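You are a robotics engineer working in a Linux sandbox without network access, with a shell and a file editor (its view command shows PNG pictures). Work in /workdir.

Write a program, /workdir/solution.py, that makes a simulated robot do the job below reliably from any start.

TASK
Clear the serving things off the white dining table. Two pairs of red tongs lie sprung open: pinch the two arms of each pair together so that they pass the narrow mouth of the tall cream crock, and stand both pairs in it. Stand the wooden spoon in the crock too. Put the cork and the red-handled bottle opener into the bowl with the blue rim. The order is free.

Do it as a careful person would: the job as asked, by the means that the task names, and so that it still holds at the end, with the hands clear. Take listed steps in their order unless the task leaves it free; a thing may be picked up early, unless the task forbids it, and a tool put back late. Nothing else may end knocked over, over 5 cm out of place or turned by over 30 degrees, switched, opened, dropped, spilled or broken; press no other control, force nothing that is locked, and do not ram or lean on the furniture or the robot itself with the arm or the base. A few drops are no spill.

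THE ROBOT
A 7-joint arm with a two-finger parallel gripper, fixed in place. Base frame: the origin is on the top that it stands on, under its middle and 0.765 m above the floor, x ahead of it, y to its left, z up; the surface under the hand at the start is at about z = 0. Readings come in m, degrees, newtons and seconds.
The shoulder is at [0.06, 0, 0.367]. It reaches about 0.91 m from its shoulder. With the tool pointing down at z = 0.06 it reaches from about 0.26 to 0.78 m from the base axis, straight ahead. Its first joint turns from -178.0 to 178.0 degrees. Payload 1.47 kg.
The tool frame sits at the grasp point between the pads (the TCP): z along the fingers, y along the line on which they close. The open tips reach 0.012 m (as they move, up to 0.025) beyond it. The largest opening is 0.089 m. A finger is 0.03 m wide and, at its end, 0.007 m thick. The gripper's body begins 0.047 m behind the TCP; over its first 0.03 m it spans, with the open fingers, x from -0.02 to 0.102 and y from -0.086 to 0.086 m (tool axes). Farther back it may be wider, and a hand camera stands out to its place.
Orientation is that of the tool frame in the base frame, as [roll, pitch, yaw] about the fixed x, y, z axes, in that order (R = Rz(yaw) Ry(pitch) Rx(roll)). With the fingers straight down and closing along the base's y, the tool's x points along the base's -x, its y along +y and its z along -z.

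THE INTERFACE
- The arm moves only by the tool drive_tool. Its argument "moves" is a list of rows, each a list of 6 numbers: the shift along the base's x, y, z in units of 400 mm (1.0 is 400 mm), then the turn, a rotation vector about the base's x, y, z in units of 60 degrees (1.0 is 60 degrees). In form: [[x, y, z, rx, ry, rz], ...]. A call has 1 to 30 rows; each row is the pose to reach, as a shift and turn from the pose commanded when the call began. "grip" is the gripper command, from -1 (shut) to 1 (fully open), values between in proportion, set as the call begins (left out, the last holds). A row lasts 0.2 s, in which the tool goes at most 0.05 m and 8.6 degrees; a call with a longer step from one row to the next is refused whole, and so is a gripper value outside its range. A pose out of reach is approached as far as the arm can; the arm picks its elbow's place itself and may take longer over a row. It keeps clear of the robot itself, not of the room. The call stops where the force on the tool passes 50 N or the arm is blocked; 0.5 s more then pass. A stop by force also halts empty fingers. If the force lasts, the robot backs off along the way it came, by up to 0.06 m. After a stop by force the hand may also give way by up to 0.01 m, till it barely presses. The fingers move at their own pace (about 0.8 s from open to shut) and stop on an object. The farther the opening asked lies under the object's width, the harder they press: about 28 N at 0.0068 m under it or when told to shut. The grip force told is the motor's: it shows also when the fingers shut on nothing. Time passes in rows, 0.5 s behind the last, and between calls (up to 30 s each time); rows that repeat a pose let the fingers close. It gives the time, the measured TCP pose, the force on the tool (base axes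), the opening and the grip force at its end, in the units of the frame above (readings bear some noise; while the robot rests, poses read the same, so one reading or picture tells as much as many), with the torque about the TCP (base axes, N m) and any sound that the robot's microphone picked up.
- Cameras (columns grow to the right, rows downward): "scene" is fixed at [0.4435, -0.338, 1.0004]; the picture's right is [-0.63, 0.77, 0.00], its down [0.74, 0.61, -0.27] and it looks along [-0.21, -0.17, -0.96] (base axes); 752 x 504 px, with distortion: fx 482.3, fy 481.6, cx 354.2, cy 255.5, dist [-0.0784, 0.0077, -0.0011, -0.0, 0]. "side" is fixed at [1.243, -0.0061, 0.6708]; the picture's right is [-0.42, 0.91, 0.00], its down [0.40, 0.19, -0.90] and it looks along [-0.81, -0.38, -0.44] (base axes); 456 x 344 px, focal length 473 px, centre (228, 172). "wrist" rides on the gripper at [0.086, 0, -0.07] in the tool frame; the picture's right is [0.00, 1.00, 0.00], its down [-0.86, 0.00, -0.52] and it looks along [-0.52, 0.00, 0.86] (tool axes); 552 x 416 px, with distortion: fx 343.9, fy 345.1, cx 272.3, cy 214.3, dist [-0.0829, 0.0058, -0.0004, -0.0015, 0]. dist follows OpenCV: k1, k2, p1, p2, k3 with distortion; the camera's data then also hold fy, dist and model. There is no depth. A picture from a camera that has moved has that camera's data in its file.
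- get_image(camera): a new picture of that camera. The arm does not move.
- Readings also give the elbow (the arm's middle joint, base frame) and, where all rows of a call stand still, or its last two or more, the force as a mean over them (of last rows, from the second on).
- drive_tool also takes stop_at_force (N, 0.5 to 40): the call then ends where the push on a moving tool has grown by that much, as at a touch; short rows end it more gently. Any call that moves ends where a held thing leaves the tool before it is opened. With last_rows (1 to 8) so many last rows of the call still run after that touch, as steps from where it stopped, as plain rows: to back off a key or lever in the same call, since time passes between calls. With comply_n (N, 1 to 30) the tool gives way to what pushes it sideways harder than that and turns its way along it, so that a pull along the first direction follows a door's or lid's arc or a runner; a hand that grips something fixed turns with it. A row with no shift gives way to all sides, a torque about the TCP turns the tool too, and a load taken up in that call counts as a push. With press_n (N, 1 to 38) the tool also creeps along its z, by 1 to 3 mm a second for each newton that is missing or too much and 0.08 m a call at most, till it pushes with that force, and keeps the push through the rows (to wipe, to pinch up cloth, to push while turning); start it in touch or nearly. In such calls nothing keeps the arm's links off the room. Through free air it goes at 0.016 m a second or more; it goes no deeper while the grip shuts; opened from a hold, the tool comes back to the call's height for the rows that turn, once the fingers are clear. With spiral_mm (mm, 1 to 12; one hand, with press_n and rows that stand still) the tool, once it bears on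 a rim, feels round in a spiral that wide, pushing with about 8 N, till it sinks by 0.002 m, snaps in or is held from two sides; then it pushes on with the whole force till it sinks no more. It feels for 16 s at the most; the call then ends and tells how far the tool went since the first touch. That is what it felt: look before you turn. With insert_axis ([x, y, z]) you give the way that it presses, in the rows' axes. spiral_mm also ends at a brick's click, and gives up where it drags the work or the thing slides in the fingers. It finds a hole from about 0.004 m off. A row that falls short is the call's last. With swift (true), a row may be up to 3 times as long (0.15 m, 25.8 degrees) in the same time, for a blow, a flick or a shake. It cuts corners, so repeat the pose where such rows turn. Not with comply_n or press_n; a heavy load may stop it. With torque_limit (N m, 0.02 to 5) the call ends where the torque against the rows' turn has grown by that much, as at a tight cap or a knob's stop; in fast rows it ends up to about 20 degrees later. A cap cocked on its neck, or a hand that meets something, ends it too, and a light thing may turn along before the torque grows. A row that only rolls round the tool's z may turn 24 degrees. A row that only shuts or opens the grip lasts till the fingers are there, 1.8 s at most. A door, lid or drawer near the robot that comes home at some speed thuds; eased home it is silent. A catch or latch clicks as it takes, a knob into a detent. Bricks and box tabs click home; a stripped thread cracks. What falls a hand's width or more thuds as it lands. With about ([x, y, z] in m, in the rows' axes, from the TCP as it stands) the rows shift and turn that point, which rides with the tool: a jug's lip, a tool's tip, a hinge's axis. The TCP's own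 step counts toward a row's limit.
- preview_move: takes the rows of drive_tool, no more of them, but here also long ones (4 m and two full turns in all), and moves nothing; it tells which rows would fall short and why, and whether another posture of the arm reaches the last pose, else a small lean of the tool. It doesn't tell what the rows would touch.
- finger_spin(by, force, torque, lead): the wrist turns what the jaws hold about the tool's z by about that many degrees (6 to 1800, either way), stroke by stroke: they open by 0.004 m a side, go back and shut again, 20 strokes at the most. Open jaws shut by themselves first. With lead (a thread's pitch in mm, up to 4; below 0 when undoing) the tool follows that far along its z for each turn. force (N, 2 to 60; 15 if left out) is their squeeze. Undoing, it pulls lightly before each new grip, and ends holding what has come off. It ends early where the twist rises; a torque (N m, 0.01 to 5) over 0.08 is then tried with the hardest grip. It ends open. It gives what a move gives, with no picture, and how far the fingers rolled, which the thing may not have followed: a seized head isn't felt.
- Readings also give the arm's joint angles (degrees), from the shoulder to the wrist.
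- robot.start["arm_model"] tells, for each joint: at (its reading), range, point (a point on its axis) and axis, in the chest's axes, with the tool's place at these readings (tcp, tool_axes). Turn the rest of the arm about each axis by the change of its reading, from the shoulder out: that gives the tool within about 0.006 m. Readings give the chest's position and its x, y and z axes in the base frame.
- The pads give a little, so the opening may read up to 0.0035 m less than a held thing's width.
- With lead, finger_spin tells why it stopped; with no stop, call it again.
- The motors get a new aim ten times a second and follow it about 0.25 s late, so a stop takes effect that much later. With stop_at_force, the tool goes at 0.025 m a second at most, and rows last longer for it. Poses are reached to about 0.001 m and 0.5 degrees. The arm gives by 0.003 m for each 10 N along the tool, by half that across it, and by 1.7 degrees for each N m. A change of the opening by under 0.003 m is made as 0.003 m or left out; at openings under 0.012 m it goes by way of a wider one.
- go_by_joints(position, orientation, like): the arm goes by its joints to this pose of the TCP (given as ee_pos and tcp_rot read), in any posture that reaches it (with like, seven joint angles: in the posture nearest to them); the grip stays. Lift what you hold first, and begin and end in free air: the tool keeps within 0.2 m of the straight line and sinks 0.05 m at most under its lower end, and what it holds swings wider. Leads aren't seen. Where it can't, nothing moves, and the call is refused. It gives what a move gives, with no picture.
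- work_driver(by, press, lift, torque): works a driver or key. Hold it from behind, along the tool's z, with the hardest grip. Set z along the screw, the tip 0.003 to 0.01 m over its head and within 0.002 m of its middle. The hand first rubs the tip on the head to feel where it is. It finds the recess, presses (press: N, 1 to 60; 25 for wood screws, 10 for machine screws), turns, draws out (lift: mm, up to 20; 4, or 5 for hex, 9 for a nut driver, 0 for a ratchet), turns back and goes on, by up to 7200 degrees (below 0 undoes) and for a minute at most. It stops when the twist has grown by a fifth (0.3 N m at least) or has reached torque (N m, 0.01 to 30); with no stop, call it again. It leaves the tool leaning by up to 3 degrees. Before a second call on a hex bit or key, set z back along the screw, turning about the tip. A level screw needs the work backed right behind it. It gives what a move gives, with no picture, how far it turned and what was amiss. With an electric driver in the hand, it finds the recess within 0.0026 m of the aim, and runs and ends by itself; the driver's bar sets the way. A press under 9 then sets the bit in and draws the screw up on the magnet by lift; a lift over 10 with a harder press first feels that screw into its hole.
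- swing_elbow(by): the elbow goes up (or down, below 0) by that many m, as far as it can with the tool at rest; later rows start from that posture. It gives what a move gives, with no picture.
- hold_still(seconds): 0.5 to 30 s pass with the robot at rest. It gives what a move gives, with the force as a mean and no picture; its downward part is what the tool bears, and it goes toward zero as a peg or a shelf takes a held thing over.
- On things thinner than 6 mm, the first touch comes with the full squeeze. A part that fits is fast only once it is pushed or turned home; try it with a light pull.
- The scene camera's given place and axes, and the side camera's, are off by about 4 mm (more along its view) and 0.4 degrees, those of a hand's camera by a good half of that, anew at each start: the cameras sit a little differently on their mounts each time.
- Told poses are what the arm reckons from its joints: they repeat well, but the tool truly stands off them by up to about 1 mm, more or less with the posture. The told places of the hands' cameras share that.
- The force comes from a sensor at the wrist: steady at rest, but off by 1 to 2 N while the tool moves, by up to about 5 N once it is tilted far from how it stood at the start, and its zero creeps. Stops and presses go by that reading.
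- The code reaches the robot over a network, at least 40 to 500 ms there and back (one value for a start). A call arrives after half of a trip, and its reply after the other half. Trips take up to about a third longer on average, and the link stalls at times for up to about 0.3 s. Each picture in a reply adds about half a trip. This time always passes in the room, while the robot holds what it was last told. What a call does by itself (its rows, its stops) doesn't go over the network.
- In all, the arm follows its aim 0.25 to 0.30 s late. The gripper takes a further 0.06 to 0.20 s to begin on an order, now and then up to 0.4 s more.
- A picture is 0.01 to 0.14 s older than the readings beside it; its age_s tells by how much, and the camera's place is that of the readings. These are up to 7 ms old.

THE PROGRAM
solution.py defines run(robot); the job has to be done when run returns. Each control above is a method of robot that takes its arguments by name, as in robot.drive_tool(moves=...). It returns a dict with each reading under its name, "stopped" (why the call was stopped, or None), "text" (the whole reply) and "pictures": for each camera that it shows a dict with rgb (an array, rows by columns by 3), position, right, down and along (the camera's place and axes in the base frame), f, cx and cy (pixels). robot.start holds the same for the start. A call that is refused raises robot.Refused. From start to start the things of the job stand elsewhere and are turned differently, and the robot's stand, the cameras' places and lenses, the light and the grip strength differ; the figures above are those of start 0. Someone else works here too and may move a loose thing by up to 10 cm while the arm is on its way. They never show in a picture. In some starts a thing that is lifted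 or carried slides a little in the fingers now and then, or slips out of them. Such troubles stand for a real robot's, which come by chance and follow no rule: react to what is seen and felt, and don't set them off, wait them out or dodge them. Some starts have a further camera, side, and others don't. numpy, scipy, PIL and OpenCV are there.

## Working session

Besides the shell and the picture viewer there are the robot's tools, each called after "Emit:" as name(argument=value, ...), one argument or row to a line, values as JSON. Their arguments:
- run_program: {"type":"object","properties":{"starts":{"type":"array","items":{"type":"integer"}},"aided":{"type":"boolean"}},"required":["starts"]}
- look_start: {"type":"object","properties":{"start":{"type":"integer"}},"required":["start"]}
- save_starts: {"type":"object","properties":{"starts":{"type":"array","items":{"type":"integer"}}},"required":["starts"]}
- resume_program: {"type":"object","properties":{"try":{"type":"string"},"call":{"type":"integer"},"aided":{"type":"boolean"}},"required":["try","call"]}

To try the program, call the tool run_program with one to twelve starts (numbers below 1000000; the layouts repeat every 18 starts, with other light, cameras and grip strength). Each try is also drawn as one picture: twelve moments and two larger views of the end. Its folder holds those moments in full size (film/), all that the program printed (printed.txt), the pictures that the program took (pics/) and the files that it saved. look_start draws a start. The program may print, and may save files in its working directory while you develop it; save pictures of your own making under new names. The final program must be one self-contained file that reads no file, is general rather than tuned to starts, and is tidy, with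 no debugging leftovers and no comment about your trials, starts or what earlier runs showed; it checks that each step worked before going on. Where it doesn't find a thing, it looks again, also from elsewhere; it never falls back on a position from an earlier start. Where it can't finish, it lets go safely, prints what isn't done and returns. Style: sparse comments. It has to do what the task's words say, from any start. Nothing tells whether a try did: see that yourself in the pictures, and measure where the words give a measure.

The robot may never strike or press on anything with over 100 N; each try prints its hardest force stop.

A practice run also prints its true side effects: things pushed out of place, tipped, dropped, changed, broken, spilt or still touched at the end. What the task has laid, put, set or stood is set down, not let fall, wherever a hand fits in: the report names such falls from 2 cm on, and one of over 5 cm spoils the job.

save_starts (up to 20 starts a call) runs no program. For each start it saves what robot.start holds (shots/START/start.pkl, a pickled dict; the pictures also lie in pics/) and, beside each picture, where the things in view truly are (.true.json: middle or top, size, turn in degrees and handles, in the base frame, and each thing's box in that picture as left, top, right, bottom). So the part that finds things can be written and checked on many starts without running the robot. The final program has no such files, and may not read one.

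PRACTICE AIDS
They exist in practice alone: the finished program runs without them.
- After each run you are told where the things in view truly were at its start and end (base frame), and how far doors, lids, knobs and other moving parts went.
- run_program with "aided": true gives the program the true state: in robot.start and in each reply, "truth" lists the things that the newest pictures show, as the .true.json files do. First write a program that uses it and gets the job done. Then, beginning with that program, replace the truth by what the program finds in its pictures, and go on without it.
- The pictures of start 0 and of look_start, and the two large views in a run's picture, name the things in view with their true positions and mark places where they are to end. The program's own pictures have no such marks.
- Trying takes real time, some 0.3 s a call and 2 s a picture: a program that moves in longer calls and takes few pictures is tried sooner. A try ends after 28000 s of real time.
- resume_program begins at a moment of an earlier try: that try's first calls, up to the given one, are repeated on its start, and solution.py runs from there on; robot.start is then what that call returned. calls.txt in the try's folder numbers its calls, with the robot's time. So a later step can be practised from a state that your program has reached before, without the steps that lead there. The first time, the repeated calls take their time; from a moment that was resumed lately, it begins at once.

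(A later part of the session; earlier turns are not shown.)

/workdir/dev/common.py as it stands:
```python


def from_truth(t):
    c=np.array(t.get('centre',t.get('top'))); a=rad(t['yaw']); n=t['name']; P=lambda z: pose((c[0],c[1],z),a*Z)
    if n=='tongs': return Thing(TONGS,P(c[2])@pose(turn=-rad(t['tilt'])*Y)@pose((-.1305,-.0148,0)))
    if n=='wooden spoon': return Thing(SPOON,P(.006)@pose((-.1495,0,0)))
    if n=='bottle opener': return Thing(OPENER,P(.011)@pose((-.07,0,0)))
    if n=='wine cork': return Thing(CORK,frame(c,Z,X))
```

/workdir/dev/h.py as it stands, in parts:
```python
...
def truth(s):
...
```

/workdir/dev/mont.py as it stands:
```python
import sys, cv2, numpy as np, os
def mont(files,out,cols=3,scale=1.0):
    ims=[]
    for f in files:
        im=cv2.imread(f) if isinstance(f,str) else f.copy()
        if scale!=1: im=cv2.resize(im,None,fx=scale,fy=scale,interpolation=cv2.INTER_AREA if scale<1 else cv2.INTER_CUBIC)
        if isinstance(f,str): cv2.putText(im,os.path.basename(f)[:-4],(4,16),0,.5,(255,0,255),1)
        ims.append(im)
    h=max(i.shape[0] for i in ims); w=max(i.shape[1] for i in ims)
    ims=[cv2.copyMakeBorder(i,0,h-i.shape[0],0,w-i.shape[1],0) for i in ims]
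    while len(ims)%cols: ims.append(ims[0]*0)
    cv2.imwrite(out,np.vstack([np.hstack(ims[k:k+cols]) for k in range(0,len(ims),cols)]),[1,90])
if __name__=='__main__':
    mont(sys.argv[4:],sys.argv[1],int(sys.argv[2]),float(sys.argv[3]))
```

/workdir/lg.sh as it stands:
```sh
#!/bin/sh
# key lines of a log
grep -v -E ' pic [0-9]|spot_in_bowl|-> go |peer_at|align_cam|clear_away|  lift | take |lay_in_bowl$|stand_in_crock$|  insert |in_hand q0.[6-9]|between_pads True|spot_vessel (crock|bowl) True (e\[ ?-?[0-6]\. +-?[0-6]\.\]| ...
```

Emit:
run_program(
  starts=[345,343,349,350,351,352,327,331,335,337],
  aided=true,
)

```text
start 345: the program ran to its end; ended at 567 s after 239 calls; force stops 0; side effects: none; picture: runs/060_start345/film.png
truly, at the start (base frame, m): wine cork middle [0.64, 0.013, 0.022], turned -147.0 degrees; breakfast bowl middle [0.68, -0.42, 0.033], turned 180.0 degrees; bottle opener middle [0.42, -0.38, 0.012], turned 180.0 degrees; wooden spoon middle [0.54, -0.28, 0.008], turned -90.0 degrees; crock top [0.706, -0.103, 0.005], turned -95.0 degrees; tongs middle [0.535, 0.045, 0.013], turned -90.0 degrees; tongs middle [0.415, -0.015, 0.015], turned -90.0 degrees; tied bouquet middle [0.23, -0.24, 0.214], turned 180.0 degrees; glass vase middle [0.23, -0.24, 0.118], turned 180.0 degrees; utensil crock middle [0.706, -0.103, 0.101], turned -95.0 degrees
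truly, at the end (base frame, m): wine cork middle [0.654, -0.427, 0.029], turned 156.0 degrees; breakfast bowl middle [0.675, -0.421, 0.033], turned -180.0 degrees; bottle opener middle [0.681, -0.444, 0.05], turned -75.0 degrees; wooden spoon middle [0.727, -0.088, 0.149], turned -78.0 degrees; tongs middle [0.687, -0.099, 0.152], turned -144.0 degrees; tongs middle [0.701, -0.116, 0.14], turned 163.0 degrees
truly, parts that move: remote channel button slides from 0 (shut) to 2 (open) mm: -0 at the start, -0 to -0 on the way, -0 at the end; remote power button slides from 0 (shut) to 2 (open) mm: -0 at the start, -0 to -0 on the way, -0 at the end
cork: it is not where it was seen
wooden spoon: dropped on purpose
tongs: the arm does not keep to its way
tongs: it has turned too far in the fingers
All done.

start 343: the program ran to its end; ended at 473 s after 181 calls; force stops 0; side effects: none; picture: runs/060_start343/film.png
truly, at the start (base frame, m): wine cork middle [0.394, -0.429, 0.022], turned 47.0 degrees; breakfast bowl middle [0.184, -0.778, 0.033], turned 135.0 degrees; bottle opener middle [0.028, -0.566, 0.012], turned 135.0 degrees; wooden spoon middle [0.184, -0.58, 0.008], turned -135.0 degrees; tongs middle [0.41, -0.346, 0.013], turned -135.0 degrees; tongs middle [0.283, -0.304, 0.015], turned -135.0 degrees; tied bouquet middle [-0.007, -0.332, 0.214], turned 135.0 degrees; glass vase middle [-0.007, -0.332, 0.118], turned 135.0 degrees
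truly, at the end (base frame, m): wine cork middle [0.163, -0.764, 0.029], turned 26.0 degrees; breakfast bowl middle [0.182, -0.776, 0.033], turned 136.0 degrees; bottle opener middle [0.173, -0.798, 0.05], turned -121.0 degrees; wooden spoon middle [0.443, -0.635, 0.149], turned 9.0 degrees; tongs middle [0.439, -0.621, 0.142], turned 156.0 degrees; tongs middle [0.446, -0.605, 0.143], turned -116.0 degrees
truly, parts that move: remote channel button slides from 0 (shut) to 2 (open) mm: -0 at the start, -0 to -0 on the way, -0 at the end; remote power button slides from 0 (shut) to 2 (open) mm: -0 at the start, -0 to -0 on the way, -0 at the end
wooden spoon: the arm was stopped (stopped in row 16: the force on the tool changed by as much as was asked; the commanded pose now lies on the row's line, as far along as the tool got)
wooden spoon: the arm was stopped (stopped in row 15: the force on the tool changed by as much as was asked; the commanded pose now lies on the row's line, as far along as the tool got)
wooden spoon: dropped on purpose
All done.

start 349: the program ran to its end; ended at 373 s after 168 calls; force stops 0; side effects: none; picture: runs/060_start349/film.png
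truly, at the start (base frame, m): wine cork middle [0.434, -0.444, 0.022], turned 13.0 degrees; breakfast bowl middle [0.184, -0.778, 0.033], turned 135.0 degrees; bottle opener middle [0.028, -0.566, 0.012], turned 135.0 degrees; wooden spoon middle [0.184, -0.58, 0.008], turned -135.0 degrees; tongs middle [0.41, -0.346, 0.013], turned -135.0 degrees; tongs middle [0.283, -0.304, 0.015], turned -135.0 degrees; tied bouquet middle [-0.007, -0.332, 0.214], turned 135.0 degrees; glass vase middle [-0.007, -0.332, 0.118], turned 135.0 degrees; utensil crock middle [0.475, -0.574, 0.101], turned -59.0 degrees
truly, at the end (base frame, m): wine cork middle [0.162, -0.766, 0.029], turned 30.0 degrees; breakfast bowl middle [0.182, -0.776, 0.033], turned 136.0 degrees; bottle opener middle [0.172, -0.8, 0.05], turned -118.0 degrees; wooden spoon middle [0.499, -0.583, 0.153], turned 125.0 degrees; tongs middle [0.454, -0.565, 0.141], turned 2.0 degrees; tongs middle [0.466, -0.586, 0.14], turned 123.0 degrees; tied bouquet middle [-0.007, -0.332, 0.214], turned 135.0 degrees
truly, parts that move: remote channel button slides from 0 (shut) to 2 (open) mm: -0 at the start, -0 to -0 on the way, -0 at the end; remote power button slides from 0 (shut) to 2 (open) mm: -0 at the start, -0 to -0 on the way, -0 at the end
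wooden spoon: dropped on purpose
All done.

start 350: the program ran to its end; ended at 369 s after 162 calls; force stops 0; side effects: none; picture: runs/060_start350/film.png
truly, at the start (base frame, m): wine cork middle [0.494, -0.482, 0.022], turned 85.0 degrees; breakfast bowl middle [0.219, -0.813, 0.033], turned 135.0 degrees; bottle opener middle [0.064, -0.601, 0.012], turned 135.0 degrees; wooden spoon middle [0.219, -0.615, 0.008], turned -135.0 degrees; tongs middle [0.446, -0.381, 0.013], turned -135.0 degrees; tongs middle [0.285, -0.399, 0.015], turned -153.0 degrees; tied bouquet middle [0.028, -0.368, 0.214], turned 135.0 degrees; glass vase middle [0.028, -0.368, 0.118], turned 135.0 degrees
truly, at the end (base frame, m): wine cork middle [0.225, -0.786, 0.032], turned 87.0 degrees; breakfast bowl middle [0.22, -0.807, 0.033], turned 131.0 degrees; bottle opener middle [0.242, -0.804, 0.052], turned -172.0 degrees; wooden spoon middle [0.446, -0.593, 0.154], turned -84.0 degrees; tongs middle [0.401, -0.572, 0.142], turned -85.0 degrees; tongs middle [0.4, -0.603, 0.14], turned 100.0 degrees; tied bouquet middle [0.028, -0.368, 0.214], turned 135.0 degrees; glass vase middle [0.028, -0.368, 0.118], turned 135.0 degrees
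truly, parts that move: remote channel button slides from 0 (shut) to 2 (open) mm: -0 at the start, -0 to -0 on the way, -0 at the end; remote power button slides from 0 (shut) to 2 (open) mm: -0 at the start, -0 to -0 on the way, -0 at the end
wooden spoon: dropped on purpose
All done.

start 351: the program ran to its end; ended at 389 s after 155 calls; force stops 0; side effects: none; picture: runs/060_start351/film.png
truly, at the start (base frame, m): wine cork middle [0.404, -0.442, 0.022], turned 60.0 degrees; breakfast bowl middle [0.184, -0.778, 0.033], turned 135.0 degrees; bottle opener middle [0.028, -0.566, 0.012], turned 135.0 degrees; wooden spoon middle [0.184, -0.58, 0.008], turned -135.0 degrees; crock top [0.537, -0.638, 0.005], turned 25.0 degrees; tongs middle [0.41, -0.346, 0.013], turned -135.0 degrees; tongs middle [0.283, -0.304, 0.015], turned -135.0 degrees; tied bouquet middle [-0.007, -0.332, 0.214], turned 135.0 degrees; glass vase middle [-0.007, -0.332, 0.118], turned 135.0 degrees
truly, at the end (base frame, m): wine cork middle [0.165, -0.759, 0.029], turned -3.0 degrees; breakfast bowl middle [0.182, -0.774, 0.033], turned 136.0 degrees; bottle opener middle [0.169, -0.795, 0.05], turned -124.0 degrees; wooden spoon middle [0.566, -0.644, 0.153], turned -89.0 degrees; crock top [0.537, -0.635, 0.005], turned 22.0 degrees; tongs middle [0.528, -0.621, 0.143], turned -102.0 degrees; tongs middle [0.514, -0.643, 0.14], turned 81.0 degrees
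truly, parts that move: remote power button slides from 0 (shut) to 2 (open) mm: -0 at the start, -0 to -0 on the way, -0 at the end; remote channel button slides from 0 (shut) to 2 (open) mm: -0 at the start, -0 to -0 on the way, -0 at the end
wooden spoon: dropped on purpose
All done.

start 352: the program ran to its end; ended at 490 s after 203 calls; force stops 0; side effects: none; picture: runs/060_start352/film.png
truly, at the start (base frame, m): wine cork middle [0.421, -0.413, 0.022], turned -103.0 degrees; breakfast bowl middle [0.148, -0.742, 0.033], turned 135.0 degrees; bottle opener middle [-0.007, -0.53, 0.012], turned 135.0 degrees; wooden spoon middle [0.148, -0.544, 0.008], turned -135.0 degrees; tongs middle [0.375, -0.311, 0.013], turned -135.0 degrees; tongs middle [0.247, -0.268, 0.015], turned -135.0 degrees; tied bouquet middle [-0.042, -0.297, 0.214], turned 135.0 degrees; glass vase middle [-0.042, -0.297, 0.118], turned 135.0 degrees
truly, at the end (base frame, m): wine cork middle [0.157, -0.767, 0.032], turned 169.0 degrees; breakfast bowl middle [0.149, -0.746, 0.033], turned 139.0 degrees; bottle opener middle [0.174, -0.737, 0.053], turned -176.0 degrees; wooden spoon middle [0.426, -0.552, 0.152], turned -8.0 degrees; crock top [0.423, -0.582, 0.005], turned -24.0 degrees; tongs middle [0.408, -0.583, 0.141], turned -29.0 degrees; tongs middle [0.416, -0.603, 0.14], turned 112.0 degrees; tied bouquet middle [-0.042, -0.297, 0.214], turned 135.0 degrees; glass vase middle [-0.042, -0.297, 0.118], turned 135.0 degrees
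truly, parts that move: remote power button slides from 0 (shut) to 2 (open) mm: -0 at the start, -0 to -0 on the way, -0 at the end; remote channel button slides from 0 (shut) to 2 (open) mm: -0 at the start, -0 to -0 on the way, -0 at the end
wooden spoon: dropped on purpose
All done.

start 327: the program ran to its end; ended at 374 s after 160 calls; force stops 0; side effects: wine cork was let fall 2 cm into its place; picture: runs/060_start327/film.png
truly, at the start (base frame, m): wine cork middle [0.64, 0.013, 0.022], turned -147.0 degrees; breakfast bowl middle [0.68, -0.42, 0.033], turned 180.0 degrees; bottle opener middle [0.42, -0.38, 0.012], turned 180.0 degrees; wooden spoon middle [0.54, -0.28, 0.008], turned -90.0 degrees; tongs middle [0.535, 0.045, 0.013], turned -90.0 degrees; tongs middle [0.415, -0.015, 0.015], turned -90.0 degrees; tied bouquet middle [0.23, -0.24, 0.214], turned 180.0 degrees; utensil crock middle [0.706, -0.103, 0.101], turned -95.0 degrees; glass vase middle [0.23, -0.24, 0.118], turned 180.0 degrees
truly, at the end (base frame, m): wine cork middle [0.695, -0.404, 0.029], turned 171.0 degrees; breakfast bowl middle [0.68, -0.42, 0.033], turned 180.0 degrees; bottle opener middle [0.679, -0.448, 0.051], turned -70.0 degrees; wooden spoon middle [0.71, -0.13, 0.151], turned 13.0 degrees; tongs middle [0.688, -0.1, 0.142], turned -59.0 degrees; tongs middle [0.714, -0.111, 0.141], turned -176.0 degrees; tied bouquet middle [0.23, -0.24, 0.214], turned 180.0 degrees
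truly, parts that move: remote channel button slides from 0 (shut) to 2 (open) mm: -0 at the start, -0 to -0 on the way, -0 at the end; remote power button slides from 0 (shut) to 2 (open) mm: -0 at the start, -0 to -0 on the way, -0 at the end
wooden spoon: dropped on purpose
All done.

start 331: the program ran to its end; ended at 476 s after 180 calls; force stops 0; side effects: none; picture: runs/060_start331/film.png
truly, at the start (base frame, m): wine cork middle [0.434, -0.444, 0.022], turned 14.0 degrees; breakfast bowl middle [0.184, -0.778, 0.033], turned 135.0 degrees; bottle opener middle [0.028, -0.566, 0.012], turned 135.0 degrees; wooden spoon middle [0.184, -0.58, 0.008], turned -135.0 degrees; crock top [0.475, -0.574, 0.005], turned -59.0 degrees; tongs middle [0.41, -0.346, 0.013], turned -135.0 degrees; tongs middle [0.283, -0.304, 0.015], turned -135.0 degrees; tied bouquet middle [-0.007, -0.332, 0.214], turned 135.0 degrees; glass vase middle [-0.007, -0.332, 0.118], turned 135.0 degrees
truly, at the end (base frame, m): wine cork middle [0.173, -0.756, 0.029], turned -17.0 degrees; breakfast bowl middle [0.18, -0.776, 0.033], turned 128.0 degrees; bottle opener middle [0.194, -0.759, 0.052], turned -129.0 degrees; wooden spoon middle [0.496, -0.549, 0.153], turned -56.0 degrees; tongs middle [0.455, -0.584, 0.14], turned 102.0 degrees; tongs middle [0.46, -0.56, 0.144], turned 172.0 degrees; tied bouquet middle [-0.007, -0.332, 0.214], turned 135.0 degrees; glass vase middle [-0.007, -0.332, 0.118], turned 135.0 degrees
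truly, parts that move: remote channel button slides from 0 (shut) to 2 (open) mm: -0 at the start, -0 to -0 on the way, -0 at the end; remote power button slides from 0 (shut) to 2 (open) mm: -0 at the start, -0 to -0 on the way, -0 at the end
wooden spoon: dropped on purpose
All done.

start 335: the program ran to its end; ended at 351 s after 152 calls; force stops 0; side effects: none; picture: runs/060_start335/film.png
truly, at the start (base frame, m): wine cork middle [0.211, -0.446, 0.022], turned 55.0 degrees; breakfast bowl middle [0.184, -0.778, 0.033], turned 135.0 degrees; bottle opener middle [0.028, -0.566, 0.012], turned 135.0 degrees; wooden spoon middle [0.184, -0.58, 0.008], turned -135.0 degrees; crock top [0.479, -0.605, 0.005], turned -83.0 degrees; tongs middle [0.41, -0.346, 0.013], turned -135.0 degrees; tongs middle [0.283, -0.304, 0.015], turned -135.0 degrees; tied bouquet middle [-0.007, -0.332, 0.214], turned 135.0 degrees; glass vase middle [-0.007, -0.332, 0.118], turned 135.0 degrees
truly, at the end (base frame, m): wine cork middle [0.159, -0.766, 0.033], turned 107.0 degrees; breakfast bowl middle [0.18, -0.775, 0.033], turned 135.0 degrees; bottle opener middle [0.169, -0.797, 0.05], turned -115.0 degrees; wooden spoon middle [0.488, -0.63, 0.152], turned 177.0 degrees; crock top [0.479, -0.605, 0.005], turned -83.0 degrees; tongs middle [0.468, -0.591, 0.142], turned -152.0 degrees; tongs middle [0.462, -0.616, 0.14], turned 102.0 degrees; tied bouquet middle [-0.007, -0.332, 0.214], turned 135.0 degrees
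truly, parts that move: remote channel button slides from 0 (shut) to 2 (open) mm: -0 at the start, -0 to -0 on the way, -0 at the end; remote power button slides from 0 (shut) to 2 (open) mm: -0 at the start, -0 to -0 on the way, -0 at the end
wooden spoon: dropped on purpose
All done.

start 337: the program ran to its end; ended at 414 s after 171 calls; force stops 0; side effects: none; picture: runs/060_start337/film.png
truly, at the start (base frame, m): wine cork middle [0.399, -0.542, 0.022], turned 76.0 degrees; breakfast bowl middle [0.184, -0.778, 0.033], turned 135.0 degrees; bottle opener middle [0.028, -0.566, 0.012], turned 135.0 degrees; wooden spoon middle [0.184, -0.58, 0.008], turned -135.0 degrees; crock top [0.437, -0.648, 0.005], turned -53.0 degrees; tongs middle [0.41, -0.346, 0.013], turned -135.0 degrees; tongs middle [0.283, -0.304, 0.015], turned -135.0 degrees; tied bouquet middle [-0.007, -0.332, 0.214], turned 135.0 degrees; glass vase middle [-0.007, -0.332, 0.118], turned 135.0 degrees
truly, at the end (base frame, m): wine cork middle [0.16, -0.765, 0.032], turned 16.0 degrees; breakfast bowl middle [0.18, -0.775, 0.033], turned 135.0 degrees; bottle opener middle [0.169, -0.798, 0.05], turned -116.0 degrees; wooden spoon middle [0.454, -0.667, 0.153], turned 86.0 degrees; crock top [0.438, -0.649, 0.005], turned -54.0 degrees; tongs middle [0.422, -0.652, 0.141], turned 137.0 degrees; tongs middle [0.42, -0.633, 0.143], turned -78.0 degrees; tied bouquet middle [-0.007, -0.332, 0.214], turned 135.0 degrees
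truly, parts that move: remote power button slides from 0 (shut) to 2 (open) mm: -0 at the start, -0 to -0 on the way, -0 at the end; remote channel button slides from 0 (shut) to 2 (open) mm: -0 at the start, -0 to -0 on the way, -0 at the end
bottle opener: it slipped out of the fingers
wooden spoon: dropped on purpose
All done.
```

```bash
cd /workdir && n=$(ls runs | tail -1 | cut -c1-3); for d in runs/${n}_*; do echo "## $d"; cat $d/adverse.txt | tr '\n' '|' | sed 's/  */ /g; s/|tongs/\ntongs/g'; echo; done
```

```text
## runs/060_start327
DROP wooden spoon -27 [[0.006, 0.025], [-0.008, -0.009]] 0.03
tongs 1 [ 0.711 -0.1 ] -35 -34 T8| = floor
tongs 2 [ 0.71 -0.1 ] -35 -35 T7| = floor|
## runs/060_start331
DROP wooden spoon -40 [[0.008, 0.024], [-0.004, -0.011]] 0.03
tongs 1 [ 0.479 -0.575] T51 T47 -33 T27 -34 T36 T36 T47 -34 T26 T37 -33 T23| = floor
tongs 2 [ 0.478 -0.576] T62 -34 -36 T7| = floor|
## runs/060_start335
DROP wooden spoon -33 [[0.004, -0.014], [0.004, 0.011]] 0.03
tongs 1 [ 0.482 -0.606] -35 -36 T3| = floor
tongs 2 [ 0.481 -0.607] -35 -33 T2| = floor|
## runs/060_start337
DROP wooden spoon -39 [[-0.013, -0.004], [0.012, 0.001]] 0.029
tongs 1 [ 0.439 -0.647] T88 -34 -35 T15| = floor
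tongs 2 [ 0.438 -0.649] -35 -35 T1| = floor|
## runs/060_start343
DROP wooden spoon -61 [[-0.013, 0.021], [0.01, -0.007]] 0.029
tongs 1 [ 0.459 -0.62 ] T79 -35 -35 T9| = floor
tongs 2 [ 0.462 -0.618] -35 -36 T3| = floor|
## runs/060_start345
DROP wooden spoon -41 [[0.019, 0.01], [-0.008, -0.009]] 0.03
tongs 1 [ 0.708 -0.101] T85 -35 -34 T26 -35 -34 T3| = floor
tongs 2 [ 0.71 -0.097] T189| = rim
tongs 2 [ 0.71 -0.096] -34 -36 T34 -35 T20 -35 T17| = floor|
## runs/060_start349
DROP wooden spoon 20 [[-0.021, -0.0], [0.009, 0.007]] 0.029
tongs 1 [ 0.475 -0.572] -34 -35 T3| = floor
tongs 2 [ 0.476 -0.572] -35 -35 T32 -35 T1| = floor|
## runs/060_start350
DROP wooden spoon -25 [[0.017, 0.002], [-0.011, -0.005]] 0.029
tongs 1 [ 0.417 -0.591] -35 -34 T8| = floor
tongs 2 [ 0.416 -0.59 ] -35 -35 T7| = floor|
## runs/060_start351
DROP wooden spoon -38 [[0.006, 0.012], [-0.008, -0.008]] 0.03
tongs 1 [ 0.54 -0.636] -35 -34 T9| = floor
tongs 2 [ 0.54 -0.635] -35 -35 T5| = floor|
## runs/060_start352
DROP wooden spoon -34 [[0.012, 0.007], [-0.004, -0.011]] 0.031
tongs 1 [ 0.409 -0.597] T91 T91 T62 -34 -35 T17| = floor
tongs 2 [ 0.411 -0.595] T63 T60 -36 T35 T35 -36 T28 -35 T34 T44 T43 T39 -39 T17 -35 T36 T47 T48 T48 T45 T45 T46 T46 T35 -37 T21 -35 T16 -35 T14| = floor|
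```

```bash
cd /workdir && ./lg.sh 060_start343 | grep -B6 -A3 'stopped in' | head -50; echo; ./lg.sh 060_start345 | grep -B8 -A2 '!!' | head -90; python3 - <<'E'
exec(open('/workdir/dev/h.py').read())
print([ (t['name'],t.get('centre',t.get('top')),t.get('yaw')) for t in truth(10) if 'crock' in t['name']])
E
```

```text
 33.7 c20 SLOW 18 rssMB 440
 54.6 c20 -> standoff 0.04 gaps [0.01 0.029] 
 75.0 c32 -> standoff 0.04 gaps [0.008 0.027] 
 89.7 c38 -> set_down -0.0028 F[-0.3 0. 0.7] 
 101.7 c49 SLOW 11 rssMB 440
 118.2 c51 !! refind Trouble it is not where it was seen
 123.9 c56 SLOW 10 rssMB 440
 169.2 c73 -> set_down -0.0014 F[1.1 0.1 1.8] 
 199.0 c90 -> standoff 0.02 gaps [0.021 0.044] 
 237.0 c104 !! insert Trouble dropped on purpose
 237.0 c104 !! stand_in_crock Trouble dropped on purpose
 308.3 c133 inside_crock True
 308.3 c133 -> insert floor clr 0.0028 
 313.2 c135 -> standoff 0.06 gaps [-0.001 0.035] 
 350.3 c152 -> swing [ 96. 76. -108. 122. 77. 36. -11.] off[ 4. -12. 4. 1. -13. -11. 6.] dev0.060 
 351.3 c153 -> swing [ 96. 76. -108. 122. 77. 36. -11.] off[ 4. -13. 4. 1. -14. -12. 6.] dev0.067 
 352.3 c154 -> swing [ 96. 76. -108. 122. 77. 36. -11.] off[ 5. -15. 5. 2. -16. -13. 8.] dev0.074 
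 353.2 c155 -> swing [ 96. 76. -108. 122. 77. 36. -11.] off[ 5. -16. 5. 2. -18. -14. 8.] dev0.079 
 353.2 c155 !! go NoWay the arm does not keep to its way
 353.2 c155 !! stand_in_crock NoWay the arm does not keep to its way
 353.2 c155 lay_on_table
 368.1 c160 -> set_down 0.0052 F[ 0.7 -0.8 0. ] 
 426.0 c184 -> insert rim clr 0.2303 
 426.0 c184 -> standoff 0.04 gaps [-0.009 0.027] 
 430.6 c187 !! stand_in_crock Trouble it has turned too far in the fingers
 430.6 c187 lay_on_table
 445.1 c190 -> set_down 0.0789 F[ 0.3 0.2 -2. ] 
 445.1 c190 !! lay_on_table Trouble it could not be lowered to the table
 449.6 c191 lay_on_table
 458.0 c194 -> set_down 0.0730 F[ 0.1 0.1 -2.1] 
 458.0 c194 !! lay_on_table Trouble it could not be lowered to the table
 462.5 c195 lay_on_table
 471.0 c198 -> set_down 0.0713 F[ 0.6 0. -2.3] 
 471.0 c198 !! lay_on_table Trouble it could not be lowered to the table
 554.7 c232 inside_crock True
 554.7 c232 -> insert floor clr 0.0165 
[('crock', [0.404, -0.598, 0.005], -46.0)]
```

```bash
cd /workdir; ls; cat mk.sh; wc -l src/*; ls runs 2>/dev/null | tail -5
```

```text
__pycache__
dev
lg.sh
mk.sh
pics
runs
shots
solution.py
src
start0
v
#!/bin/sh
cd /workdir
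if [ "$1" = final ]; then cat src/*.py > solution.py; else cat src/*.py dev/common.py dev/log.py $1 > solution.py; fi
python3 -m py_compile solution.py
  253 src/10_base.py
  217 src/20_motion.py
  125 src/25_things.py
  372 src/30_vision.py
  172 src/35_plan.py
  147 src/38_world.py
  691 src/40_job.py
 1977 total
060_start345
060_start349
060_start350
060_start351
060_start352
```

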